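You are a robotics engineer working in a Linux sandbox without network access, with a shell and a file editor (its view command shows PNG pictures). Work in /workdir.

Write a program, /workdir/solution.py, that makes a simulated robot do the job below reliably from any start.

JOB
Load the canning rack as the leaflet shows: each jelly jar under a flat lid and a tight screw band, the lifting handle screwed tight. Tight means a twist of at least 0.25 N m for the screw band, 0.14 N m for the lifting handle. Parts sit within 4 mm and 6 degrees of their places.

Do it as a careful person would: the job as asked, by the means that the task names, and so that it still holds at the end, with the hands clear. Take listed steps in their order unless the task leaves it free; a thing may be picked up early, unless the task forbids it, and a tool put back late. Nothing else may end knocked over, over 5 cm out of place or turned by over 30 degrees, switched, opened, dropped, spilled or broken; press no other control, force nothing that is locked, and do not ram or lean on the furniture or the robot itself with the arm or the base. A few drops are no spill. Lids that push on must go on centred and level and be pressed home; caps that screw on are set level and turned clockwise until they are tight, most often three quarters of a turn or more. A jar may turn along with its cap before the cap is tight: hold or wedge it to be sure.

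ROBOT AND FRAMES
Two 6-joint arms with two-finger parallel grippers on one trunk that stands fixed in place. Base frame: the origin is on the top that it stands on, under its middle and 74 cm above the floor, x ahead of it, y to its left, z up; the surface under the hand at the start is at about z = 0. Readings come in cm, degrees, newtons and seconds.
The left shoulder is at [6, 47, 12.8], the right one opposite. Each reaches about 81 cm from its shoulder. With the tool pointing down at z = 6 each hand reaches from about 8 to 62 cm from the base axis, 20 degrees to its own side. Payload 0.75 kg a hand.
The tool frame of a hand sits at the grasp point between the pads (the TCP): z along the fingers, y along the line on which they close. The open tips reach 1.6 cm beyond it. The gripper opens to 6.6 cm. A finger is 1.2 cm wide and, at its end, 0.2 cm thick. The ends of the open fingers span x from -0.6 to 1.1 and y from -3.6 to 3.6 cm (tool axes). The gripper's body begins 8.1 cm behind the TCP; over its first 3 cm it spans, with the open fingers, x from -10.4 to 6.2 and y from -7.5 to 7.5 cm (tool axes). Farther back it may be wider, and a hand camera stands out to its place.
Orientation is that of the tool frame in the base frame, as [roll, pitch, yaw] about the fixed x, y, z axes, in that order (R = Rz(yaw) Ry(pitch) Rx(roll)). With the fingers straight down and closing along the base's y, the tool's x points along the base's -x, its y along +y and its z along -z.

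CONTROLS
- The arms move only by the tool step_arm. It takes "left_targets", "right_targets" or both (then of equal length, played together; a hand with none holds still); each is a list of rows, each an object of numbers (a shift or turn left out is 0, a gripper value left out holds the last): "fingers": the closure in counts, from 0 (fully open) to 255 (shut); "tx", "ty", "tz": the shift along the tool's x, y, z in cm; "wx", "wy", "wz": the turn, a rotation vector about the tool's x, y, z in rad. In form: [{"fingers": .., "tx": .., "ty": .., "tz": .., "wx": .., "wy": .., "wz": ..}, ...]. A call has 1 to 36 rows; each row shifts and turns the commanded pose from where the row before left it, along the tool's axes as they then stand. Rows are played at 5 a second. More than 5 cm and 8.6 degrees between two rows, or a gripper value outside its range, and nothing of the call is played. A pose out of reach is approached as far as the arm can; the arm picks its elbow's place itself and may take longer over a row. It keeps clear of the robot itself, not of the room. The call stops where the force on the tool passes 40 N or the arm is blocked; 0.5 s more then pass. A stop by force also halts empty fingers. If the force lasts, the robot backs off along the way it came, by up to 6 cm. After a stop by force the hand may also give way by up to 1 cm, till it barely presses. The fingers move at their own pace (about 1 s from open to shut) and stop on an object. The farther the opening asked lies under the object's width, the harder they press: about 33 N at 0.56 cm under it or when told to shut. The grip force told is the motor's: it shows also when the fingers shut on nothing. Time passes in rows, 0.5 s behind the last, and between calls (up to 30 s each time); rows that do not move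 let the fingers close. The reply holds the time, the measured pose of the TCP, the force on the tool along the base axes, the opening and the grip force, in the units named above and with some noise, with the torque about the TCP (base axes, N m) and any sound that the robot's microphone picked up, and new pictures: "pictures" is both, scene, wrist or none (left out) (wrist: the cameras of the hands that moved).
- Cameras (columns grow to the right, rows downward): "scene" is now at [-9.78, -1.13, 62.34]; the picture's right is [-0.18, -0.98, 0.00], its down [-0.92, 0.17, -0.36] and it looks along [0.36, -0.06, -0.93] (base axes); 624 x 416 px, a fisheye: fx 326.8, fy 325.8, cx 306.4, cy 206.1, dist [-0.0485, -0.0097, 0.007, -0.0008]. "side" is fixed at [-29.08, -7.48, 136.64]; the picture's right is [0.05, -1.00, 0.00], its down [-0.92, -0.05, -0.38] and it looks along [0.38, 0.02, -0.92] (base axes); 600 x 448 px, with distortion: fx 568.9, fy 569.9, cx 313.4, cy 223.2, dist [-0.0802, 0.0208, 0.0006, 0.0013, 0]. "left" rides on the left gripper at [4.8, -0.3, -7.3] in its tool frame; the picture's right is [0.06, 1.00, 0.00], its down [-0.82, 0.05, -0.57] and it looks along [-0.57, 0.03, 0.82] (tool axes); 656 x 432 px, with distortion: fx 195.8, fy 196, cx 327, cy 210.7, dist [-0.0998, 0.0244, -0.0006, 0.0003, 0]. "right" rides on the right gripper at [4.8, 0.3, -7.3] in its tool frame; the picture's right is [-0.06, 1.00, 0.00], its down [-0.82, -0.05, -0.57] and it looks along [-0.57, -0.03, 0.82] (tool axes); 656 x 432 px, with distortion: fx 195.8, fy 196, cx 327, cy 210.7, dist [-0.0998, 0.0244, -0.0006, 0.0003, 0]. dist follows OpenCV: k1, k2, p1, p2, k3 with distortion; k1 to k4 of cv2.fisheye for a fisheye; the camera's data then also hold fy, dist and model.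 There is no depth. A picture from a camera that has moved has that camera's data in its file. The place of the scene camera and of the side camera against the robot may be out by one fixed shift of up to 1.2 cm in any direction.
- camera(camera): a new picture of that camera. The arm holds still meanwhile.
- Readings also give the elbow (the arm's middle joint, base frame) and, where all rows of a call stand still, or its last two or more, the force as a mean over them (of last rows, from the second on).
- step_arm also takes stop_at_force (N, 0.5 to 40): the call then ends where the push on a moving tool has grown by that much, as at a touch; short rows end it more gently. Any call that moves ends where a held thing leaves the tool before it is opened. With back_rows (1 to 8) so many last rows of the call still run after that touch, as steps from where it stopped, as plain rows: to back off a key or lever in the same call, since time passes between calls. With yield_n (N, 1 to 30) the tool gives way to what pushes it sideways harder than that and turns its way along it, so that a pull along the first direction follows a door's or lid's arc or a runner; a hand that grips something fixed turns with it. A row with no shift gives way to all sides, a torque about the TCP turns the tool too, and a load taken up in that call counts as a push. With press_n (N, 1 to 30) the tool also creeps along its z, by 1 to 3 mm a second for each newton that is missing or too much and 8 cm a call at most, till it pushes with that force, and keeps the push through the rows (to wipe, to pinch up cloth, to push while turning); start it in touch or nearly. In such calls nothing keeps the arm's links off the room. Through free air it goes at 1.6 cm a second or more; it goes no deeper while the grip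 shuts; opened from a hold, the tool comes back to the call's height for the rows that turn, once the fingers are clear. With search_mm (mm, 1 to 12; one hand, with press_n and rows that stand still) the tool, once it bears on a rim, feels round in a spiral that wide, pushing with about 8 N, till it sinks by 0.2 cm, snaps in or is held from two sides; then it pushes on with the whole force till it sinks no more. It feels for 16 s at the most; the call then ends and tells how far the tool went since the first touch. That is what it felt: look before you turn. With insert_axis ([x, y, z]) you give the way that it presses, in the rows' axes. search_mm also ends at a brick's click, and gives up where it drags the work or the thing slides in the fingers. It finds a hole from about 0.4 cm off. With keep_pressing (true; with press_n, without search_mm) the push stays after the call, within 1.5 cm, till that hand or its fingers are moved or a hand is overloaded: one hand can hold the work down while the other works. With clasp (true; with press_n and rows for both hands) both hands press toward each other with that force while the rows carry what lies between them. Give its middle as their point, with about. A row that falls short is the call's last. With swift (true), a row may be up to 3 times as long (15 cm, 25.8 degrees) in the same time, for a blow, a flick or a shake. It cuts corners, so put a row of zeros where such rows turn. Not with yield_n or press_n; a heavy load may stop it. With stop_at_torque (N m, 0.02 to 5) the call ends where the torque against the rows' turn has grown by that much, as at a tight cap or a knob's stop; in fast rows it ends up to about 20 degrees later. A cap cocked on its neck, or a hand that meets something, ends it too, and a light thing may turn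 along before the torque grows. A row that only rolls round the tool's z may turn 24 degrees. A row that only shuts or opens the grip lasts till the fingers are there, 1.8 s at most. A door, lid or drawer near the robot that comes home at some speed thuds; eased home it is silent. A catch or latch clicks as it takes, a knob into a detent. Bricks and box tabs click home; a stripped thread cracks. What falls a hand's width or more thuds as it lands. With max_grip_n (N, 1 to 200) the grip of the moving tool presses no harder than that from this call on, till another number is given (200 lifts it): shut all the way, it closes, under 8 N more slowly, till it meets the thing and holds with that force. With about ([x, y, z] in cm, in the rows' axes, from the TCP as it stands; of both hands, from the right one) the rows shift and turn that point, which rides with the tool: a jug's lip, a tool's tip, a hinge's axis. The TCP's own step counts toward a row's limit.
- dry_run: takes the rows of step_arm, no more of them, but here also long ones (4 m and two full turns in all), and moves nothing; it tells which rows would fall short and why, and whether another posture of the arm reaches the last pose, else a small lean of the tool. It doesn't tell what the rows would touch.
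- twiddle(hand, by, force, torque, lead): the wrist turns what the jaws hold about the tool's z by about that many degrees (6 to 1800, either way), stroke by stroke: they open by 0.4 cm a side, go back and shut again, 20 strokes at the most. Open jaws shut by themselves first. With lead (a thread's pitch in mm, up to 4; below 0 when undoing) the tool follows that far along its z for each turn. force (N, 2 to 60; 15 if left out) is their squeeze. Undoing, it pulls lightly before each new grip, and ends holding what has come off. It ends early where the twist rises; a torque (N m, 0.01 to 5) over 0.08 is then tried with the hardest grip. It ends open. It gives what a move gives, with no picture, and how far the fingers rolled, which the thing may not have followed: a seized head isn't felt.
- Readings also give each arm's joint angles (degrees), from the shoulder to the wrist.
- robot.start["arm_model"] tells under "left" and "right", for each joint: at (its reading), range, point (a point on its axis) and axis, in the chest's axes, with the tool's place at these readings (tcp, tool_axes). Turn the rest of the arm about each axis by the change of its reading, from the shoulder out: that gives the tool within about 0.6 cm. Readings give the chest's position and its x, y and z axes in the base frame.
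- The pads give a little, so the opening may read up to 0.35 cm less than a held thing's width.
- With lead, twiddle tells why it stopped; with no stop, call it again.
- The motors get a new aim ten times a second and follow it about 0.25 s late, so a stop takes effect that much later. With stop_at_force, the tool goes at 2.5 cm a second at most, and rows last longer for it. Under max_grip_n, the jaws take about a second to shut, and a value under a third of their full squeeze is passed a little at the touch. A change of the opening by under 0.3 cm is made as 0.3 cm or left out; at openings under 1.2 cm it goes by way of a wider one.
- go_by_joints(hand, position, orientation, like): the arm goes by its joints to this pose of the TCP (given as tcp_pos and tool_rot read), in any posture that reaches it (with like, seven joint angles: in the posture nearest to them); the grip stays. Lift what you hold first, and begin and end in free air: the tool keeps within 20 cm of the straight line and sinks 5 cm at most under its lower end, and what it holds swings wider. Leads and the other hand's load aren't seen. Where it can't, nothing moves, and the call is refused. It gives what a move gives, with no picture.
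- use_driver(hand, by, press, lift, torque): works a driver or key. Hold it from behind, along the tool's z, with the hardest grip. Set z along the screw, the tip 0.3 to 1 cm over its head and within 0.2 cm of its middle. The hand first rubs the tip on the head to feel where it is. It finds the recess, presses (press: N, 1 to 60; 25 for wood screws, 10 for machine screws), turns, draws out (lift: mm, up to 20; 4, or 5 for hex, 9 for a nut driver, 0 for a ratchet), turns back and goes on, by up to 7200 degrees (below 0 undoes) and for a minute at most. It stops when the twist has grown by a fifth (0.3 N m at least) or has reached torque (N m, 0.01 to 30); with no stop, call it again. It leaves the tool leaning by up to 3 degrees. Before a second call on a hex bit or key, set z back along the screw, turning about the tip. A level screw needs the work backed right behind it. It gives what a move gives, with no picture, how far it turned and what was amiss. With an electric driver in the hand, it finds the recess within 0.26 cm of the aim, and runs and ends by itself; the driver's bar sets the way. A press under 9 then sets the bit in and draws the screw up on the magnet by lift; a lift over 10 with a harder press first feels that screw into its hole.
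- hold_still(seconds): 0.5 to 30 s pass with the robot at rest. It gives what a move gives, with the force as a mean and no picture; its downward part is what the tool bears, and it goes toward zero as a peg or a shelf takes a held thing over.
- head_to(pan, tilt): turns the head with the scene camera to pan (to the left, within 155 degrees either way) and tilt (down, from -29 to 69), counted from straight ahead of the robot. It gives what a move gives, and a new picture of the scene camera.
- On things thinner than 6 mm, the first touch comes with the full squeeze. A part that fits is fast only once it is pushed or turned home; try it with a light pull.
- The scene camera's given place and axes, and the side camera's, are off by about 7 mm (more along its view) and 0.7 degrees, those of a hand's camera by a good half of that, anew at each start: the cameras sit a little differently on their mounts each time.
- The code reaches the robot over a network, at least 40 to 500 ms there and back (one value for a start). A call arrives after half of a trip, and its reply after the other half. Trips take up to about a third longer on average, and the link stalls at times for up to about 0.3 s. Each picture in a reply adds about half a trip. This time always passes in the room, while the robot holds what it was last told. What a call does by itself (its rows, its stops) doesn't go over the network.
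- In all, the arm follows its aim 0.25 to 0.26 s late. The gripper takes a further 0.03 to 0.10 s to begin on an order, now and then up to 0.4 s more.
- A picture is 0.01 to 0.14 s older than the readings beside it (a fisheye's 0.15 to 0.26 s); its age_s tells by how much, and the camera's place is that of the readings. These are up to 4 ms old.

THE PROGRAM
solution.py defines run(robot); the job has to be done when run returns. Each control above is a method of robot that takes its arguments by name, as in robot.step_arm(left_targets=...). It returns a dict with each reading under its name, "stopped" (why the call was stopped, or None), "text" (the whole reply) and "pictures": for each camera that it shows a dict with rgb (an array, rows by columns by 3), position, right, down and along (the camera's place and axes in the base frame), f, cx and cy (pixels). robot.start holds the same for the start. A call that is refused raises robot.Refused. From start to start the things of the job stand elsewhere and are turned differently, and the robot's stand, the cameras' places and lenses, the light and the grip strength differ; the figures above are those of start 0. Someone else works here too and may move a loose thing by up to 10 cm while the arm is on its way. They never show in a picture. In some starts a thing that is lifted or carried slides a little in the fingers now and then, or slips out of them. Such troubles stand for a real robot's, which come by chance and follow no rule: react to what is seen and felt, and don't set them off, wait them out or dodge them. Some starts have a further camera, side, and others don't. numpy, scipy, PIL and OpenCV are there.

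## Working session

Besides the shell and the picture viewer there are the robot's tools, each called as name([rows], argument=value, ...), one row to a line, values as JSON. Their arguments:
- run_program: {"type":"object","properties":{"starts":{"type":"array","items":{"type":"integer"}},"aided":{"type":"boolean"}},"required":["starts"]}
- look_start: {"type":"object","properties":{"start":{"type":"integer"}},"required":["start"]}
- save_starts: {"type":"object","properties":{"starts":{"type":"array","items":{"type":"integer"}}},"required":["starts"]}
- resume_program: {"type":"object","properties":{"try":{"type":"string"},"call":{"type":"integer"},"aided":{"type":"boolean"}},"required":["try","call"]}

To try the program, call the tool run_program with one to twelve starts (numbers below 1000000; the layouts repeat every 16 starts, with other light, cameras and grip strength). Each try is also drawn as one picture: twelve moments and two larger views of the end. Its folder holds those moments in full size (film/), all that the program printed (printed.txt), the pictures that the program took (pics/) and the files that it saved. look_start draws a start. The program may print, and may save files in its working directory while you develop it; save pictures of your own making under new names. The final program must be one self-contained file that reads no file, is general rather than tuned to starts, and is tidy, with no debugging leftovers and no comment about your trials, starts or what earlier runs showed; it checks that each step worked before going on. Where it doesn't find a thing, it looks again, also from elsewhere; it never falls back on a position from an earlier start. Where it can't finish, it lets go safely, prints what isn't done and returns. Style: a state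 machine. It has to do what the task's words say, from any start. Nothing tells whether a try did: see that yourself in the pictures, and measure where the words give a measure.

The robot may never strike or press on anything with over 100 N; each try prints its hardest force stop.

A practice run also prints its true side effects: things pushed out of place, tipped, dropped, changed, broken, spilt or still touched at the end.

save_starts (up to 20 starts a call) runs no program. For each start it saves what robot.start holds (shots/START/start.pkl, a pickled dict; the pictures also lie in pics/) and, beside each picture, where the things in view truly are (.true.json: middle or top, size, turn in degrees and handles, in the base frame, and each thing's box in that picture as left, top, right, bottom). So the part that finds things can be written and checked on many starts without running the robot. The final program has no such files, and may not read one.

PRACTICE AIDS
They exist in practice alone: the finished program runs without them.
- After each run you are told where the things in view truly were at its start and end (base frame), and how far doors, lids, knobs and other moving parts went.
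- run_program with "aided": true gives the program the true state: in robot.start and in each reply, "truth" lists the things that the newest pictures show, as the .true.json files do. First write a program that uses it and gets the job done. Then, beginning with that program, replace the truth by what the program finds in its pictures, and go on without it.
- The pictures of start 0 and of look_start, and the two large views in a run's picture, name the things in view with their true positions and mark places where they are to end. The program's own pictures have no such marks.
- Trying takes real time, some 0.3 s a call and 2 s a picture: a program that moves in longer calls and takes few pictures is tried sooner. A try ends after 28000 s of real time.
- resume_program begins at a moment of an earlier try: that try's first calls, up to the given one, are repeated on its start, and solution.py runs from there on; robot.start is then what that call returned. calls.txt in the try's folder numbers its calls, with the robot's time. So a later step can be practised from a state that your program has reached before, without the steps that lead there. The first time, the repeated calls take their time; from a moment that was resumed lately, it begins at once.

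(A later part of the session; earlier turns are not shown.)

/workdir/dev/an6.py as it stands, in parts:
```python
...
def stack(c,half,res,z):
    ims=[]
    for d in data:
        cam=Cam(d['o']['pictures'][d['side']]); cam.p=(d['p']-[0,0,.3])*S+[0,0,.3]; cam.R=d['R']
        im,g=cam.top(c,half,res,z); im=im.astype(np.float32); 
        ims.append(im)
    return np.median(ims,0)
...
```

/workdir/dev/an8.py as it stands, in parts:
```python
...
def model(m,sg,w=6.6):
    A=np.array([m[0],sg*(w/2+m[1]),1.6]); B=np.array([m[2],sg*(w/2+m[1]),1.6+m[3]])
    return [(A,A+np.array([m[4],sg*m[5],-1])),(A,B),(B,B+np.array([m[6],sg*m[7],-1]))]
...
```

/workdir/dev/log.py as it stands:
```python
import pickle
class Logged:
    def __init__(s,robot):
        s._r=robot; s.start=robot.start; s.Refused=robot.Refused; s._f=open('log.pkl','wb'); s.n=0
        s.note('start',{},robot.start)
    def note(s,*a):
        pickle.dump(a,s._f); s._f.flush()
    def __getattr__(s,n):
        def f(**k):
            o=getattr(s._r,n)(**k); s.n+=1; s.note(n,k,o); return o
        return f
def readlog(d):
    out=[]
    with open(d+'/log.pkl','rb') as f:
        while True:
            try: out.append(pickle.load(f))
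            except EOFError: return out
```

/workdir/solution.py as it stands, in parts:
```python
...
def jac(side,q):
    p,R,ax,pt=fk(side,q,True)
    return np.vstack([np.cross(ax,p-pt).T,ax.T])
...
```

```bash
cd /workdir
mkdir -p src; cat > src/a_geometry.py <<'E'
"""Loads a canning rack: four jars, four flat lids, four screw bands, then the lifting handle.

Lengths are in cm, angles in radians unless marked with DEG. The holes of the rack serve as a
calibration target, so that each arm learns where its hand truly is; every grasp and every
placement is then aimed with the hand camera.
"""
import cv2
import numpy as np
from scipy import ndimage
from scipy.optimize import least_squares
from scipy.spatial import cKDTree
from scipy.spatial.transform import Rotation

DEG = np.pi / 180
UP = np.array([0.0, 0.0, 1.0])

# The arms
UPPER_ARM, UPPER_BEND, FOREARM, HAND = np.hypot(30, 6), np.arctan2(6, 30), 30.0, 19.98
JOINT_LOW = np.array([-165, -95, 19, -160, 8, -168]) * DEG
JOINT_HIGH = np.array([165, 66, 172, 160, 121, 168]) * DEG
JOINT_PLAY = np.array([0.10, 0.80, 0.42, 0.18, 0.32, 0.10]) * DEG
FULL_OPENING, TIP, PAD_X = 6.6, 1.6, 0.27

# The things
HOLE_PITCH, PLATE_R, PLATE_Z = 1.2, 10.1, 0.6
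CUP_OFFSET, CUP_R, CUP_Z = 4.6, 3.24, 2.75
STUD_Z = 3.4
JAR_R, JAR_H = 2.8, 6.6
LID_R = 2.5
BAND_R, BAND_H = 2.85, 1.5


def rot_x(a):
    c, s = np.cos(a), np.sin(a)
    return np.array([[1, 0, 0], [0, c, -s], [0, s, c]])


def rot_y(a):
    c, s = np.cos(a), np.sin(a)
    return np.array([[c, 0, s], [0, 1, 0], [-s, 0, c]])


def rot_z(a):
    c, s = np.cos(a), np.sin(a)
    return np.array([[c, -s, 0], [s, c, 0], [0, 0, 1]])


def from_vector(v):
    return cv2.Rodrigues(np.asarray(v, float))[0]


def to_vector(R):
    return Rotation.from_matrix(R).as_rotvec()


def unit(v):
    return v / np.linalg.norm(v, axis=-1, keepdims=True)


def wrap(a, period=2 * np.pi):
    return (a + period / 2) % period - period / 2


def at_height(p, z):
    return np.array([p[0], p[1], z], float)


def gap(a, b):
    """Distance between two points as seen from above."""
    return float(np.hypot(a[0] - b[0], a[1] - b[1]))


def lean(axis):
    """Angle between a direction and the vertical."""
    return float(np.arccos(np.clip(axis[2], -1, 1)))


def turn_onto(a, b):
    """The smallest rotation that takes direction a to direction b."""
    normal = np.cross(a, b)
    return from_vector(normal / (np.linalg.norm(normal) + 1e-12) * np.arctan2(np.linalg.norm(normal), a @ b))


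def facing(heading, pitch=0.0):
    """Fingers down, the hand camera looking towards heading; a pitch below 0 points them ahead."""
    return rot_z(heading) @ rot_y(pitch) @ np.diag([-1.0, 1.0, -1.0])


def forward(q, longer=(0.0, 0.0)):
    """Tool pose for joint angles q, measured from the shoulder."""
    waist = rot_z(q[0])
    forearm = waist @ rot_y(q[1] + q[2])
    R = forearm @ rot_z(q[3]) @ rot_y(q[4]) @ rot_z(q[5])
    elbow = (waist @ rot_y(q[1] + UPPER_BEND))[:, 2] * (UPPER_ARM + longer[0])
    return elbow + forearm[:, 2] * (FOREARM + longer[1]) + R[:, 2] * HAND, R


def inverse(p, R, longer=(0.0, 0.0)):
    """Joint angles for a tool pose measured from the shoulder; beyond reach the arm is stretched."""
    upper, fore = UPPER_ARM + longer[0], FOREARM + longer[1]
    wrist = p - R[:, 2] * HAND
    bend = np.arccos(np.clip((wrist @ wrist - upper ** 2 - fore ** 2) / (2 * upper * fore), -1, 1))
    rise = np.arctan2(np.hypot(*wrist[:2]), wrist[2]) - np.arctan2(fore * np.sin(bend), upper + fore * np.cos(bend))
    waist = np.arctan2(wrist[1], wrist[0])
    M = (rot_z(waist) @ rot_y(rise + bend)).T @ R
    return np.array([waist, rise - UPPER_BEND, bend + UPPER_BEND, np.arctan2(M[1, 2], M[0, 2]),
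                     np.arccos(np.clip(M[2, 2], -1, 1)), np.arctan2(M[2, 1], -M[2, 0])])


class View:
    """A picture with its lens and the pose of its camera."""

    def __init__(self, picture):
        self.rgb = picture["rgb"].astype(np.float32)
        self.K = np.array([[picture["f"], 0, picture["cx"]],
                           [0, picture.get("fy", picture["f"]), picture["cy"]], [0, 0, 1.0]])
        self.fisheye = picture.get("model") == "fisheye"
        self.dist = np.array(picture.get("dist", np.zeros(5)), float)
        self.p = np.array(picture["position"], float)
        u, _, vt = np.linalg.svd(np.array([picture["right"], picture["down"], picture["along"]], float).T)
        self.R = u @ vt
        self.blind = np.zeros(self.rgb.shape[:2], np.float32)

    def pixels(self, local):
        z = np.maximum(local[..., 2], 1e-2)
        x, y, k = local[..., 0] / z, local[..., 1] / z, self.dist
        r2 = x * x + y * y
        if self.fisheye:
            r = np.sqrt(r2) + 1e-12
            t = np.arctan(r)
            scale = t * (1 + t ** 2 * (k[0] + t ** 2 * (k[1] + t ** 2 * (k[2] + t ** 2 * k[3])))) / r
            u, v = x * scale, y * scale
        else:
            r2 = np.minimum(r2, 9.0)
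            scale = 1 + r2 * (k[0] + r2 * (k[1] + r2 * k[4]))
            u = x * scale + 2 * k[2] * x * y + k[3] * (r2 + 2 * x * x)
            v = y * scale + k[2] * (r2 + 2 * y * y) + 2 * k[3] * x * y
        return np.stack([self.K[0, 0] * u + self.K[0, 2], self.K[1, 1] * v + self.K[1, 2]], -1)

    def project(self, points):
        return self.pixels((np.asarray(points, float) - self.p) @ self.R)

    @staticmethod
    def sample(image, uv, outside=0):
        uv = np.clip(uv, -1e4, 1e4).astype(np.float32)
        grid = uv if uv.ndim == 3 else uv[None]
        values = cv2.remap(image, grid[..., 0], grid[..., 1], cv2.INTER_LINEAR,
                           borderMode=cv2.BORDER_CONSTANT, borderValue=outside)
        return values if uv.ndim == 3 else values[0]

    def sees(self, uv):
        return self.sample(self.blind, uv, outside=1) < 0.05


class Plan:
    """A view redrawn from above on the level plane through centre."""

    def __init__(self, view, centre, half, step):
        half = np.broadcast_to(half, 2)
        self.view, self.step, self.z = view, step, centre[2]
        self.origin = np.array(centre[:2]) - half
        x, y = np.meshgrid(*(self.origin[k] + np.arange(0, 2 * half[k], step) for k in (0, 1)), indexing="ij")
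        self.xy = np.stack([x, y], -1)
        self.uv = view.project(np.dstack([x, y, np.full_like(x, self.z)]))
        self.seen = view.sees(self.uv)

    def draw(self, image):
        return self.view.sample(image, self.uv)

    def point(self, index):
        return at_height(self.origin + np.asarray(index) * self.step, self.z)
E
cat > src/b_calib.py <<'E'


# ---------------------------------------------------------------- calibration

def strongest_edges(view, image, uv, normals, reach, signed=True):
    """Offsets along the normals, and strengths, of the steepest rise of image near each pixel."""
    steps = np.arange(-reach - 1, reach + 1.01, 0.5)
    lines = uv[:, None] + normals[:, None] * steps[:, None]
    profile = view.sample(image, lines)
    slope = ndimage.gaussian_filter1d(profile, 1.4, axis=1, order=1, mode="nearest") * 2
    if not signed:
        slope = np.linalg.norm(slope.reshape(len(uv), len(steps), -1), axis=2)
    rows = np.arange(len(uv))
    k = np.argmax(slope[:, 2:-2], axis=1) + 2
    before, peak, after = slope[rows, k - 1], slope[rows, k], slope[rows, k + 1]
    offset = steps[k] + 0.25 * (before - after) / np.minimum(before - 2 * peak + after, -1e-6)
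    clear = view.sees(lines)
    valid = (peak >= before) & (peak >= after) & clear[rows, k - 2] & clear[rows, k + 2]
    return np.where(valid, offset, 0.0), np.where(valid, peak, 0.0)


def finger_edges(opening):
    """Points on the outline of the finger tips in the tool frame, and their directions."""
    points, directions = [], []
    for sign in (-1, 1):
        y = sign * (opening / 2 + 0.09)
        near, far = np.array([0.8, y, TIP]), np.array([-0.27, y, TIP + 0.02])
        outer, inner = np.array([0.2, 0.43 * sign, -1]), np.array([-0.31, 0.075 * sign, -1])
        for start, way, span, order in ((near, outer, (0.5, 2.2), -1), (near, far - near, (0.25, 0.75), 1),
                                        (far, inner, (0.5, 2.4), 1)):
            for t in np.linspace(*span, 10):
                points.append(start + way * t)
                directions.append(way * order * sign)
    return np.array(points), np.array(directions)


def finger_solids(opening):
    """Corners of two convex pieces per finger that enclose it, in the tool frame."""
    pieces = (((-0.4, 0.95, 0.0, 0.3, 1.65), (-1.5, 1.7, 0.2, 2.2, -2.5), (-2.2, 1.0, 0.4, 2.5, -5.5)),
              ((-1.5, 1.8, 1.2, 4.5, -2.0), (-2.4, 1.9, 0.4, 5.5, -6.0)))
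    return [np.array([[x, sign * (opening / 2 + y), z] for x0, x1, y0, y1, z in piece
                      for x in (x0, x1) for y in (y0, y1)]) for sign in (-1, 1) for piece in pieces]


def dark_spots(view, centre):
    """Places of the small dark spots on the plane of the rack's plate."""
    step = 0.06
    plan = Plan(view, at_height(centre, PLATE_Z), PLATE_R + 3, step)
    grey = plan.draw(view.rgb.mean(axis=2))
    core = cv2.GaussianBlur(grey, (0, 0), 0.1 / step)
    around = np.array([np.roll(core, np.round(0.45 / step * np.array([np.cos(a), np.sin(a)])).astype(int), (0, 1))
                       for a in np.arange(12) * np.pi / 6])
    depth = around.mean(axis=0) - core
    response = cv2.GaussianBlur(grey, (0, 0), 0.3 / step) - cv2.GaussianBlur(grey, (0, 0), 0.13 / step)
    peaks = ((response == ndimage.maximum_filter(response, 9)) & (around.min(axis=0) - core > 0.55 * depth)
             & (depth > np.maximum(0.14 * core, 5)) & ndimage.binary_erosion(plan.seen, iterations=4))
    i, j = np.nonzero(peaks)
    shift = [0.5 * (a - b) / np.minimum(a - 2 * response[i, j] + b, -1e-6)
             for a, b in ((response[i - 1, j], response[i + 1, j]), (response[i, j - 1], response[i, j + 1]))]
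    return plan.origin + np.c_[i + shift[0], j + shift[1]] * step


def grow_lattice(spots):
    """The spots that form a square lattice, their lattice indices and its turn."""
    tree = cKDTree(spots)
    pairs = tree.query_pairs(HOLE_PITCH * 1.2, output_type="ndarray")
    links = spots[pairs[:, 1]] - spots[pairs[:, 0]]
    links = links[np.linalg.norm(links, axis=1) > HOLE_PITCH * 0.8]
    turn = np.angle(np.exp(4j * np.arctan2(links[:, 1], links[:, 0])).sum()) / 4
    crowd = np.array([len(near) for near in tree.query_ball_point(spots, HOLE_PITCH * 1.7)])
    affine = np.c_[spots, np.ones(len(spots))]
    best, best_index = np.zeros(len(spots), bool), spots
    for seed in np.argsort(-crowd)[:6]:
        grid = (spots - spots[seed]) @ rot_z(turn)[:2, :2] / HOLE_PITCH
        distance = np.linalg.norm(grid, axis=1)
        for radius in (1.7, 2.5, 3.5, 5, 7, 10, 14, 25, 25):
            index = np.round(grid)
            fits = (distance < radius) & (np.linalg.norm(grid - index, axis=1) < 0.25)
            if fits.sum() < 4:
                break
            H = cv2.findHomography(spots[fits], index[fits])[0] if fits.sum() >= 14 and radius > 3 else None
            if H is not None:
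                grid = cv2.perspectiveTransform(spots[None], H)[0]
            else:
                grid = affine @ np.linalg.lstsq(affine[fits], index[fits], rcond=None)[0]
        fits = np.linalg.norm(grid - np.round(grid), axis=1) < 0.12
        if fits.sum() > best.sum():
            best, best_index = fits, np.round(grid)
    return spots[best], best_index[best], turn


def sight_rack(view, centre, turn):
    """Pose of the camera in the rack's frame with its covariance, from the holes; None if unsure."""
    spots = dark_spots(view, centre)
    if len(spots) < 18:
        return None
    spots, index, found = grow_lattice(spots)
    if len(spots) < 18:
        return None
    quarters = np.round((turn - found) / (np.pi / 2))
    found += quarters * np.pi / 2
    index = np.round(index @ rot_z(quarters * np.pi / 2)[:2, :2])
    expected = np.median(index - (spots - centre[:2]) @ rot_z(found)[:2, :2] / HOLE_PITCH, axis=0)
    choices = []
    for shift in np.ndindex(9, 9):
        middle = np.floor(expected) + np.array(shift) - 3.5
        radius = np.linalg.norm(index - middle, axis=1)
        in_cup_wall = np.abs(np.linalg.norm(np.abs(index - middle) * HOLE_PITCH - CUP_OFFSET, axis=1) - CUP_R) < 0.2
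        misfits = np.sum((radius > 7.9) | (radius < 1) | in_cup_wall)
        choices.append((misfits + 0.8 * np.linalg.norm(middle - expected), misfits, tuple(middle)))
    choices.sort()
    if choices[0][1] > 2 or choices[1][0] - choices[0][0] < 0.6:
        return None
    holes = np.c_[(index - choices[0][2]) * HOLE_PITCH, np.full(len(index), PLATE_Z)]
    uv = view.project(np.c_[spots, holes[:, 2]])
    p, R = rot_z(-found) @ (view.p - at_height(centre, 0)), rot_z(-found) @ view.R

    def misses(x):
        return (view.pixels((holes - p - x[:3]) @ from_vector(x[3:]) @ R) - uv).ravel()

    fit = least_squares(misses, np.zeros(6), loss="soft_l1", f_scale=0.3)
    fit = least_squares(misses, fit.x, loss="cauchy", f_scale=0.15)
    if np.median(np.abs(fit.fun)) > 0.3:
        return None
    return p + fit.x[:3], from_vector(fit.x[3:]) @ R, 0.15 ** 2 * np.linalg.inv(fit.jac.T @ fit.jac + 1e-6 * np.eye(6))


class Calibration:
    """How one arm, its camera and the rack truly stand, kept up by a Kalman filter."""

    JOINTS, LONGER, BASE, BASE_TILT = slice(0, 6), slice(6, 8), slice(8, 11), slice(11, 13)
    MOUNT, MOUNT_TURN, RACK = slice(13, 16), slice(16, 19), slice(19, 22)
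    SPREAD = np.r_[np.array([1.2, 0.6, 0.6, 2.5, 2.5, 3.5]) * DEG, 0.1, 0.1, 0.4, 0.2, 0.15, 0.2 * DEG, 0.2 * DEG,
                   0.4, 0.4, 0.4, np.full(3, 0.3 * DEG), 1.0, 1.0, 1.0]

    def __init__(self, shoulder, mount_p, mount_R):
        self.shoulder, self.mount_p, self.mount_R = shoulder, mount_p, mount_R
        self.x = np.zeros(len(self.SPREAD))
        self.P = np.diag(self.SPREAD ** 2)

    def tool(self, q, x=None):
        x = self.x if x is None else x
        p, R = forward(q + x[self.JOINTS], x[self.LONGER])
        tilt = from_vector(np.r_[x[self.BASE_TILT], 0])
        return self.shoulder + x[self.BASE] + tilt @ p, tilt @ R

    def joints(self, p, R):
        tilt = from_vector(np.r_[self.x[self.BASE_TILT], 0])
        q = inverse(tilt.T @ (p - self.shoulder - self.x[self.BASE]), tilt.T @ R, self.x[self.LONGER])
        return q - self.x[self.JOINTS]

    def mount(self, x=None):
        x = self.x if x is None else x
        return self.mount_p + x[self.MOUNT], from_vector(x[self.MOUNT_TURN]) @ self.mount_R

    def camera(self, q, x=None):
        (p, R), (mount_p, mount_R) = self.tool(q, x), self.mount(x)
        return p + R @ mount_p, R @ mount_R

    def on_rack(self, point):
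        x, y, turn = self.x[self.RACK]
        return np.array([x, y, 0]) + rot_z(turn) @ point

    def loosen_rack(self, distance, angle):
        self.P[self.RACK, self.RACK] += np.diag([distance ** 2, distance ** 2, angle ** 2])

    def estimate(self, misses, noise):
        """The state and covariance that explain a measurement, and how surprising it was."""
        x = self.x
        for _ in range(3):
            r = misses(x)
            H = np.array([(misses(x + step) - r) / 1e-5 for step in np.eye(len(x)) * 1e-5]).T
            innovation, S = H @ (x - self.x) - r, H @ self.P @ H.T + noise
            gain = np.linalg.solve(S, H @ self.P).T
            x = self.x + gain @ innovation
        P = self.P - gain @ S @ gain.T
        return x, (P + P.T) / 2, innovation @ np.linalg.solve(S, innovation)

    def add_rack(self, q, sighting):
        seen_p, seen_R, noise = sighting

        def misses(x):
            p, R = self.camera(q, x)
            back = rot_z(-x[self.RACK][2])
            return np.r_[back @ (p - at_height(x[self.RACK], 0)) - seen_p, to_vector(back @ R @ seen_R.T)]

        noise = noise + np.diag(np.r_[np.full(3, 0.04), np.full(3, 0.08 * DEG)] ** 2)
        x, P, surprise = self.estimate(misses, noise)
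        if surprise > 25:
            self.loosen_rack(2.0, 10 * DEG)
            x, P, surprise = self.estimate(misses, noise)
        if surprise < 60:
            self.x, self.P = x, P
        return surprise < 60

    def add_fingers(self, views, opening):
        """Finds the camera's mount from the outline of the open fingers."""
        view = views[0]
        bright = np.max([v.rgb[..., 1] for v in views], axis=0)
        image = np.minimum(bright, np.percentile(bright, 60))
        points, directions = finger_edges(opening)

        def outline(x):
            p, R = self.mount(x)
            return view.pixels((points - p) @ R), view.pixels((points + 0.01 * directions - p) @ R)

        uv, ahead = outline(self.x)
        normals = unit(ahead - uv) @ np.array([[0, 1], [-1, 0]])
        smooth = cv2.GaussianBlur(image, (0, 0), 1.5)
        trials = np.stack(np.meshgrid(*[np.arange(-1.2, 1.21, 0.1)] * 3), -1).reshape(-1, 1, 3)
        p, R = self.mount()
        moved = view.pixels((points - p - trials) @ R)
        contrast = view.sample(smooth, moved + 2 * normals) - view.sample(smooth, moved - 2 * normals)
        x = self.x.copy()
        x[self.MOUNT] += trials[np.argmax(contrast.sum(axis=1)), 0]
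        for reach in (3, 2):
            uv = outline(x)[0]
            offset, strength = strongest_edges(view, image, uv, normals, reach)
            good, target = strength > 0.3 * np.median(strength), uv + normals * offset[:, None]
            if good.sum() < 40:
                return False
            x, P, _ = self.estimate(lambda x: ((outline(x)[0] - target) * normals).sum(axis=1)[good],
                                    0.4 ** 2 * np.eye(good.sum()))
        if np.median(np.abs(offset[good])) > 0.5:
            return False
        self.x, self.P = x, P
        return True
E
cat > src/d_arm.py <<'E'


# ---------------------------------------------------------------- one arm

class Trouble(Exception):
    """A step did not work out; it may be tried again."""


class Arm:
    """Moves one hand to true poses, making up for the play of its joints."""

    def __init__(self, robot, side):
        start = robot.start
        self.robot, self.side = robot, side
        self.sign = 1 if side == "left" else -1
        self.shoulder = np.array(start["chest position"]) + start["arm_model"][side]["point"][1]
        self.read(start)
        self.aim = self.q.copy()
        view = View(start["pictures"][side])
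        p, R = forward(self.q)
        self.model = Calibration(self.shoulder, R.T @ (view.p - self.shoulder - p), R.T @ view.R)

    def read(self, reply):
        R = Rotation.from_euler("xyz", reply[self.side + "_tool_rot"], degrees=True).as_matrix()
        self.q = inverse(reply[self.side + "_tcp_pos"] - self.shoulder, R)
        self.opening = reply[self.side + "_opening"]
        self.squeeze = reply[self.side + "_gripper_force"]
        self.force = np.array(reply.get(self.side + "_mean force", reply[self.side + "_force"]))
        self.moment = np.array(reply[self.side + "_moment"])

    @property
    def p(self):
        return self.model.tool(self.q)[0]

    @property
    def R(self):
        return self.model.tool(self.q)[1]

    def bearing(self, p):
        return np.arctan2(p[1] - self.shoulder[1], p[0] - self.shoulder[0])

    def reaches(self, p, R):
        q = self.model.joints(p, R)
        return bool(np.all(q > JOINT_LOW) and np.all(q < JOINT_HIGH))

    @staticmethod
    def rows_between(aims):
        rows = []
        for before, after in zip(aims, aims[1:]):
            (p0, R0), (p1, R1) = forward(before), forward(after)
            values = np.r_[R0.T @ (p1 - p0), to_vector(R0.T @ R1)]
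            rows.append(dict(zip(("tx", "ty", "tz", "wx", "wy", "wz"), values.tolist())))
        return rows

    def send(self, rows, **options):
        reply = self.robot.step_arm(**{self.side + "_targets": rows}, **options)
        self.read(reply)
        short = any("out of reach" in key for key in reply)
        if reply["stopped"] or short:
            self.aim = self.q.copy()
            raise Trouble(f"the {self.side} hand was stopped: {reply['stopped'] or 'out of reach'}")
        return reply

    def command(self, aims, rest=0):
        """Plays joint aims, in as many rows as the limits ask for."""
        fine = [self.aim]
        for aim in aims:
            (p0, R0), (p1, R1) = forward(fine[-1]), forward(aim)
            parts = max(np.linalg.norm(p1 - p0) / 4.5, np.linalg.norm(to_vector(R0.T @ R1)) / (8.2 * DEG), 1)
            fine.extend(np.linspace(fine[-1], aim, int(np.ceil(parts)) + 1)[1:])
        rows = self.rows_between(fine) + [{"tz": 0.0}] * rest
        self.aim = fine[-1]
        for first in range(0, len(rows), 36):
            self.send(rows[first:first + 36])

    def follow(self, path, rest=0, free=True):
        """Follows joint angles; each aim leads its joint by the play, in the way that it moves."""
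        q, aims = self.q, []
        lead = np.clip(self.aim - q, -1.5 * JOINT_PLAY - 0.1 * DEG, 1.5 * JOINT_PLAY + 0.1 * DEG)
        way, run = np.zeros(6), np.zeros(6)
        for target in path:
            moves = np.abs(target - q) > 0.03 * DEG
            run = np.where(moves & (np.sign(target - q) != way), 0, run) + np.where(moves, np.abs(target - q), 0)
            way = np.where(moves, np.sign(target - q), way)
            lead = np.where(moves & (lead * way < JOINT_PLAY), way * JOINT_PLAY, lead)
            q = np.where(moves, target, q)
            aims.append(q + lead)
        self.command(aims, rest)
        if free:
            drift = self.q + way * JOINT_PLAY - self.aim
            self.aim = self.aim + np.where(run > 1.0 * DEG, 0.3 * drift, 0)

    def line(self, p, R, step, start=None):
        """Joint angles along a straight line of the tool, its wrist turning the short way in joint space."""
        q0, q1 = self.q if start is None else start, self.model.joints(p, R)
        (p0, R0), roll = self.model.tool(q0), q1[5] - q0[5]
        swing = q1[0] - q0[0]
        rest = to_vector((rot_z(swing) @ R0 @ rot_z(roll)).T @ R)
        turn = max(abs(swing - roll), abs(roll)) + np.linalg.norm(rest)
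        count = int(np.ceil(max(np.linalg.norm(p - p0) / step, turn / (7 * DEG), 1)))
        path = []
        for t in np.arange(1, count + 1) / count:
            path.append(self.model.joints(p0 + t * (p - p0),
                                          rot_z(t * swing) @ R0 @ rot_z(t * roll) @ from_vector(t * rest)))
        if np.any(np.array(path) < JOINT_LOW - 4 * DEG) or np.any(np.array(path) > JOINT_HIGH + 4 * DEG):
            raise Trouble(f"the {self.side} hand cannot reach {np.round(p, 1)}")
        return path

    def move(self, p, R=None, step=3.0, rest=0, free=True):
        self.follow(self.line(p, self.R if R is None else R, step), rest, free)

    def settle(self, p, R, across=0.08, along=0.15, tries=6):
        """Corrects the pose till it is within the given distances, level and upright."""
        for _ in range(tries):
            miss = p - self.p
            if np.hypot(*miss[:2]) < across and abs(miss[2]) < along and \
                    np.linalg.norm(to_vector(R @ self.R.T)) < 0.8 * DEG:
                return
            self.move(p, R, step=1.0, rest=1)

    def set_fingers(self, opening, **options):
        counts = float(np.clip(255 * (1 - opening / FULL_OPENING), 0, 255))
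        self.send([{"fingers": counts}, {"fingers": counts}], **options)

    def look(self):
        """A picture of the hand camera in its true pose, the fingers marked as blind."""
        reply = self.send([{"tz": 0.0}], pictures="wrist")
        picture = reply["pictures"].get(self.side) or self.robot.camera(camera=self.side)["pictures"][self.side]
        view = View(picture)
        self.place(view)
        p, R = self.model.mount()
        for solid in finger_solids(self.opening):
            corners = np.clip(view.pixels((solid - p) @ R), -3000, 3000).astype(np.int32)
            cv2.fillConvexPoly(view.blind, cv2.convexHull(corners), 1.0)
        return view

    def place(self, view):
        view.p, view.R = self.model.camera(self.q)

    def check_rack(self, view):
        """Learns from the holes of the rack in a fresh view; tells whether they were seen."""
        x, y, turn = self.model.x[Calibration.RACK]
        sighting = sight_rack(view, np.array([x, y]), turn)
        good = sighting is not None and self.model.add_rack(self.q, sighting)
        self.place(view)
        return good
E
cat > build.sh <<'E'
#!/bin/bash
# ./build.sh            -> final solution.py ;  ./build.sh dev/x.py ... -> with dev harness appended
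cd /workdir
cat src/*.py > core.py
if [ $# -gt 0 ]; then cat core.py dev/log.py "$@" > solution.py; else cp core.py solution.py; fi
python3 -m py_compile solution.py && wc -l solution.py
E
chmod +x build.sh
cat > dev/common.py <<'E'
np.set_printoptions(precision=2,suppress=True,linewidth=200)
def truth(robot,name,near=None,o=None):
    T=[t for t in (o or robot.start)['truth'] if t['name']==name]
    if near is None: return T
    return min(T,key=lambda t:gap(t['centre'],near))
def shot(arm,tag):
    v=arm.look(); arm.robot.note('view',dict(tag=tag,side=arm.side,p=v.p,R=v.R,tool=(arm.p,arm.R),opening=arm.opening,n=arm.robot.n,x=arm.model.x.copy(),q=arm.q),None); return v
def devcal(arm,rack,yaw):
    m=arm.model; m.x[m.RACK]=[rack[0],rack[1],wrap(yaw*DEG,np.pi/2)]; m.P[m.RACK,m.RACK]=np.diag([.03,.03,.3*DEG])**2
    b=arm.bearing(rack); d=gap(rack,arm.shoulder); views=[]
    for r,side,z,h,pt in ((min(d-4,47),0,16,0,15),(min(d-2,50),-3,13,50,15),(min(d-2,50),3,13,-50,15),(min(d-12,40),0,12,0,0)):
        p=at_height(arm.shoulder+rot_z(b)@[r,side,0],z)
        arm.move(p,facing(b+h*DEG,pt*DEG),rest=1)
        v=arm.look(); views.append(View(dict(rgb=v.rgb,f=v.K[0,0],fy=v.K[1,1],cx=v.K[0,2],cy=v.K[1,2],dist=v.dist,position=v.p,right=v.R[:,0],down=v.R[:,1],along=v.R[:,2])))
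        print('rack',arm.check_rack(v))
    print('fingers',m.add_fingers(views,arm.opening))
    print('cal',m.x[:6]/DEG,m.x[6:11],m.x[13:16],m.x[16:19]/DEG,m.x[19:21],m.x[21]/DEG)
def goto(arm,p,R,tag='',**k):
    n=arm.robot.n; p=np.array(p,float); arm.move(p,R,rest=1); e0=arm.p-p; arm.settle(p,R,**k)
    print('goto',tag,'first',e0,'last',arm.p-p,to_vector(arm.R@R.T)/DEG,'calls',arm.robot.n-n)
def lower(arm,p,R,tag='',step=0.5):
    p=np.array(p,float); arm.move(p,R,step=step,rest=2,free=False); print('lower',tag,p,arm.p-p,'F',arm.force)
def save(robot,state):
    for a in state['arms'].values(): a.robot=None
    pickle.dump(state,open('state_%d.pkl'%robot.n,'wb')); print('CHECKPOINT',robot.n)
    for a in state['arms'].values(): a.robot=robot
def load(robot,path):
    state=pickle.load(open(path,'rb'))
    for a in state['arms'].values(): a.robot=robot
    return state
def tell(robot,names=('homemade jelly jar','flat lid','screw band','canning rack'),near=(29,0),within=12):
    o=robot.camera(camera='scene')
    for t in o['truth']:
        if t['name'] in names and gap(t['centre'],near)<within: print('   T',t['name'],t['centre'],t['yaw'],t['tilt'],t['foot_top_z'])
E
cat > dev/x3.py <<'E'
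def run(robot):
    robot=Logged(robot)
    A={s:Arm(robot,s) for s in ('left','right')}; L,Rr=A['left'],A['right']
    rack=truth(robot,'canning rack')[0]
    L.move(np.array([30,35,20.]),facing(0))
    devcal(Rr,np.array(rack['centre']),rack['yaw']); Rr.move(np.array([28,-28,18.]),facing(30*DEG))
    devcal(L,np.array(rack['centre']),rack['yaw'])
    jar=np.array(truth(robot,'homemade jelly jar',(23,17))['centre'])
    R=facing(-20*DEG); off=-R[:,0]*PAD_X
    for h,z in ((-100,14),(40,14),(-20,14),(-20,10)):
        goto(L,at_height(jar,z)+off,facing(h*DEG),'hover jar'); shot(L,'jar')
    lower(L,at_height(jar,5.3)+off,R); shot(L,'jar low'); L.set_fingers(0); print('grip',L.opening,L.squeeze)
    L.move(at_height(jar,12.5)+off,R,step=1.5); shot(L,'jar held')
    cup=L.model.on_rack([-CUP_OFFSET,-CUP_OFFSET,0]); R=facing(-45*DEG); off=-R[:,0]*PAD_X
    L.move(at_height(cup,12.5)+off,R); goto(L,at_height(cup,9.0)+off,R,'over cup'); v=shot(L,'jar over cup'); print('rack',L.check_rack(v),L.model.x[19:22])
    for z in (7.5,6.6,6.3,6.1,5.9,5.7,5.5):
        lower(L,at_height(cup,z)+off,R)
        if L.force[2]>12: break
    L.set_fingers(6.6); shot(L,'jar placed'); L.move(at_height(cup,11)+off,R,step=1.5); shot(L,'jar in cup')
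    L.move(at_height(cup,14),facing(-100*DEG)); shot(L,'jar in cup')
    L.move(np.array([28,28,16.]),facing(0)); tell(robot)
    lid=np.array(truth(robot,'flat lid',(31,-15))['centre'])
    for h,z in ((60,9),(150,9),(90,9),(90,5)):
        R=facing(h*DEG); off=-R[:,0]*PAD_X
        goto(Rr,at_height(lid,z)+off,R,'hover lid'); shot(Rr,'lid')
    lower(Rr,at_height(lid,1.6+1.2)+off,R); shot(Rr,'lid low'); Rr.set_fingers(0,max_grip_n=12); print('grip',Rr.opening,Rr.squeeze); shot(Rr,'lid gripped')
    Rr.move(at_height(lid,11)+off,R,step=1.5); shot(Rr,'lid held')
    cup=Rr.model.on_rack([-CUP_OFFSET,-CUP_OFFSET,0]); R=facing(45*DEG); off=-R[:,0]*PAD_X
    Rr.move(at_height(cup,12.5)+off,R); shot(Rr,'lid high'); goto(Rr,at_height(cup,10.0)+off,R,'over jar'); v=shot(Rr,'lid over jar'); print('rack',Rr.check_rack(v),Rr.model.x[19:22])
    save(robot,dict(arms=A))
    for z in (9.2,8.9,8.7,8.5,8.3,8.1):
        lower(Rr,at_height(cup,z)+off,R)
        if Rr.force[2]>10: break
    shot(Rr,'lid down'); Rr.set_fingers(6.6); shot(Rr,'lid placed'); Rr.move(at_height(cup,12)+off,R,step=1.5); shot(Rr,'lid on jar')
    band=np.array(truth(robot,'screw band',(16,-16))['centre'])
    Rr.move(at_height(band,12),R); tell(robot)
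    for h,z in ((10,9),(140,9),(70,9),(70,5)):
        R=facing(h*DEG); off=-R[:,0]*0.1
        goto(Rr,at_height(band,z)+off,R,'hover band'); shot(Rr,'band')
    lower(Rr,at_height(band,1.6+0.4)+off,R); shot(Rr,'band low'); Rr.set_fingers(0,max_grip_n=200); print('grip',Rr.opening,Rr.squeeze); shot(Rr,'band gripped')
    Rr.move(at_height(band,11)+off,R,step=1.5); shot(Rr,'band held')
    R=facing(Rr.bearing(cup)+160*DEG); off=-R[:,0]*0.1
    Rr.move(at_height(cup,12.5)+off,R); shot(Rr,'band high'); goto(Rr,at_height(cup,10.3)+off,R,'over jar'); v=shot(Rr,'band over jar'); print('rack',Rr.check_rack(v),Rr.model.x[19:22])
    save(robot,dict(arms=A))
E
./build.sh dev/common.py dev/x3.py
```

```text
639 solution.py
```

run_program(starts=[0], aided=true)

```text
start 0: the program crashed; ended at 149 s after 96 calls; force stops 0; side effects: jel lid0 is still touched; picture: runs/006_start0/film.png
truly, at the start (base frame, cm): canning rack middle [28.8, 0.0, 1.7], turned -90.0 degrees; homemade jelly jar middle [23.5, 41.8, 3.3], turned 177.0 degrees; flat lid middle [31.1, -15.4, 1.7], turned -91.0 degrees; homemade jelly jar middle [18.1, 31.9, 3.3], turned 58.0 degrees; flat lid middle [30.9, -23.4, 1.7], turned -91.0 degrees; homemade jelly jar middle [23.1, 17.6, 3.3], turned -145.0 degrees; flat lid middle [30.7, -31.4, 1.7], turned -91.0 degrees; homemade jelly jar middle [35.4, 18.2, 3.3], turned 0.0 degrees; flat lid middle [30.5, -39.4, 1.7], turned -91.0 degrees; screw band middle [40.0, -19.7, 0.7], turned 70.0 degrees; screw band middle [0.4, -23.9, 0.7], turned -41.0 degrees; screw band middle [16.0, -16.5, 0.7], turned -64.0 degrees; screw band middle [20.3, -47.8, 0.7], turned 54.0 degrees; lifting handle middle [12.0, 5.2, 1.5], turned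 -96.0 degrees; lid board middle [30.8, -27.4, 0.7], turned -91.0 degrees; leaflet middle [59.4, 3.3, 13.3], turned -84.0 degrees
truly, at the end (base frame, cm): canning rack middle [28.8, -0.1, 1.7], turned -89.0 degrees; homemade jelly jar middle [23.5, 41.8, 3.3], turned 177.0 degrees; flat lid middle [24.2, -4.7, 9.0], turned -136.0 degrees; homemade jelly jar middle [18.1, 31.9, 3.3], turned 58.0 degrees; flat lid middle [30.9, -23.4, 1.7], turned -91.0 degrees; homemade jelly jar middle [24.3, -4.7, 4.0], turned -171.0 degrees; flat lid middle [30.7, -31.4, 1.7], turned -91.0 degrees; homemade jelly jar middle [35.4, 18.2, 3.3], turned 0.0 degrees; flat lid middle [30.5, -39.4, 1.7], turned -91.0 degrees; screw band middle [40.0, -19.7, 0.7], turned 70.0 degrees; screw band middle [0.4, -23.9, 0.7], turned -41.0 degrees; screw band middle [16.0, -16.5, 0.7], turned -64.0 degrees; screw band middle [20.3, -47.8, 0.7], turned 54.0 degrees; lifting handle middle [12.0, 5.2, 1.5], turned -96.0 degrees; lid board middle [30.8, -27.4, 0.7], turned -91.0 degrees; leaflet middle [59.4, 3.3, 13.3], turned -84.0 degrees
88
rack True
rack True
rack True
rack True
fingers True
cal [ 0.76  0.04  0.29 -1.59  1.13  3.15] [-0.07  0.04  0.34  0.05 -0.12] [ 0.28 -0.51 -0.25] [-0.38 -0.33 -0.01] [28.8 -0. ] 0.15961869014438101
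goto hover jar first [-0.1   0.18  0.11] last [-0.05 -0.    0.05] [-0.02 -0.18 -0.22] calls 4
goto hover jar first [-0.14  0.02  0.01] last [-0.04 -0.04 -0.07] [-0.08  0.15  0.07] calls 2
goto hover jar first [0.05 0.05 0.21] last [ 0.02 -0.06  0.13] [-0.32 -0.17  0.07] calls 2
goto hover jar first [ 0.06 -0.27  0.37] last [-0.01  0.07 -0.03] [ 0.1  -0.04  0.28] calls 2
lower  [23.35 17.51  5.3 ] [-0.11  0.01  0.02] F [ 0.94 -2.36  6.  ]
grip 5.51 32.9
goto over cup first [ 0.1  -0.11 -0.75] last [ 0.07  0.06 -0.  ] [ 0.16 -0.12 -0.  ] calls 7
rack True [28.8 -0.   0. ]
lower  [24.4 -4.8  7.5] [-0.04  0.02  0.24] F [ 2.38 -7.07  3.31]
lower  [24.4 -4.8  6.6] [-0.04  0.02  0.17] F [ 1.68 -5.76  3.21]
lower  [24.4 -4.8  6.3] [-0.06  0.05  0.26] F [-4.67 13.96 -2.66]
lower  [24.4 -4.8  6.1] [ 0.12 -0.29  0.19] F [-2.97  6.32 -0.38]
lower  [24.4 -4.8  5.9] [ 0.04 -0.02  0.05] F [  4.57 -15.77   8.13]
lower  [24.4 -4.8  5.7] [ 0.05 -0.09  0.26] F [  6.24 -18.12  12.91]
   T canning rack [28.8, -0.1, 1.7] -89.0 0 [0.0, 3.4]
   T homemade jelly jar [24.3, -4.7, 4.0] -171.0 0 [0.7, 7.3]
goto hover lid first [-0.06 -0.24  0.14] last [-0.13  0.06 -0.06] [ 0.05  0.2  -0.15] calls 7
goto hover lid first [ 0.04  0.09 -0.04] last [0.05 0.04 0.04] [ 0.04 -0.02  0.05] calls 3
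goto hover lid first [-0.02  0.03  0.22] last [0.03 0.05 0.14] [-0.18  0.26 -0.14] calls 4
goto hover lid first [-0.03  0.04  0.26] last [-0.02 -0.06 -0.07] [-0.21  0.22  0.08] calls 2
lower  [ 31.1  -15.13   2.8 ] [0.08 0.15 0.03] F [2.47 1.31 5.06]
grip 4.85 10.0
goto over jar first [0.15 0.26 0.22] last [ 0.07 -0.06 -0.05] [-0.18  0.08 -0.26] calls 7
rack True [28.84 -0.14  0.01]
Traceback (most recent call last):
  File "solution.py", line 625, in run
    save(robot,dict(arms=A))
    ~~~~^^^^^^^^^^^^^^^^^^^^
  File "solution.py", line 586, in save
    pickle.dump(state,open('state_%d.pkl'%robot.n,'wb')); print('CHECKPOINT',robot.n)
    ~~~~~~~~~~~^^^^^^^^^^^^^^^^^^^^^^^^^^^^^^^^^^^^^^^^^
_pickle.PicklingError: Can't pickle <class '<run_path>.Arm'>: import of module '<run_path>' failed
```

```bash
cd /workdir; R=$(ls -d runs/* | tail -1); echo $R; cat $R/printed.txt
```

```text
runs/006_start0
rack True
rack True
rack True
rack True
fingers True
cal [-0.23  0.1   0.06  0.66 -0.62  2.57] [-0.08 -0.01 -0.16 -0.06 -0.09] [-0.02  0.39 -0.07] [0.06 0.09 0.14] [28.8  0. ] 0.03354484127898988
rack True
rack True
rack True
rack True
fingers True
cal [ 0.76  0.04  0.29 -1.59  1.13  3.15] [-0.07  0.04  0.34  0.05 -0.12] [ 0.28 -0.51 -0.25] [-0.38 -0.33 -0.01] [28.8 -0. ] 0.15961869014438101
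goto hover jar first [-0.1   0.18  0.11] last [-0.05 -0.    0.05] [-0.02 -0.18 -0.22] calls 4
goto hover jar first [-0.14  0.02  0.01] last [-0.04 -0.04 -0.07] [-0.08  0.15  0.07] calls 2
goto hover jar first [0.05 0.05 0.21] last [ 0.02 -0.06  0.13] [-0.32 -0.17  0.07] calls 2
goto hover jar first [ 0.06 -0.27  0.37] last [-0.01  0.07 -0.03] [ 0.1  -0.04  0.28] calls 2
lower  [23.35 17.51  5.3 ] [-0.11  0.01  0.02] F [ 0.94 -2.36  6.  ]
grip 5.51 32.9
goto over cup first [ 0.1  -0.11 -0.75] last [ 0.07  0.06 -0.  ] [ 0.16 -0.12 -0.  ] calls 7
rack True [28.8 -0.   0. ]
lower  [24.4 -4.8  7.5] [-0.04  0.02  0.24] F [ 2.38 -7.07  3.31]
lower  [24.4 -4.8  6.6] [-0.04  0.02  0.17] F [ 1.68 -5.76  3.21]
lower  [24.4 -4.8  6.3] [-0.06  0.05  0.26] F [-4.67 13.96 -2.66]
lower  [24.4 -4.8  6.1] [ 0.12 -0.29  0.19] F [-2.97  6.32 -0.38]
lower  [24.4 -4.8  5.9] [ 0.04 -0.02  0.05] F [  4.57 -15.77   8.13]
lower  [24.4 -4.8  5.7] [ 0.05 -0.09  0.26] F [  6.24 -18.12  12.91]
   T canning rack [28.8, -0.1, 1.7] -89.0 0 [0.0, 3.4]
   T homemade jelly jar [24.3, -4.7, 4.0] -171.0 0 [0.7, 7.3]
goto hover lid first [-0.06 -0.24  0.14] last [-0.13  0.06 -0.06] [ 0.05  0.2  -0.15] calls 7
goto hover lid first [ 0.04  0.09 -0.04] last [0.05 0.04 0.04] [ 0.04 -0.02  0.05] calls 3
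goto hover lid first [-0.02  0.03  0.22] last [0.03 0.05 0.14] [-0.18  0.26 -0.14] calls 4
goto hover lid first [-0.03  0.04  0.26] last [-0.02 -0.06 -0.07] [-0.21  0.22  0.08] calls 2
lower  [ 31.1  -15.13   2.8 ] [0.08 0.15 0.03] F [2.47 1.31 5.06]
grip 4.85 10.0
goto over jar first [0.15 0.26 0.22] last [ 0.07 -0.06 -0.05] [-0.18  0.08 -0.26] calls 7
rack True [28.84 -0.14  0.01]
Traceback (most recent call last):
  File "solution.py", line 625, in run
    save(robot,dict(arms=A))
    ~~~~^^^^^^^^^^^^^^^^^^^^
  File "solution.py", line 586, in save
    pickle.dump(state,open('state_%d.pkl'%robot.n,'wb')); print('CHECKPOINT',robot.n)
    ~~~~~~~~~~~^^^^^^^^^^^^^^^^^^^^^^^^^^^^^^^^^^^^^^^^^
_pickle.PicklingError: Can't pickle <class '<run_path>.Arm'>: import of module '<run_path>' failed
```

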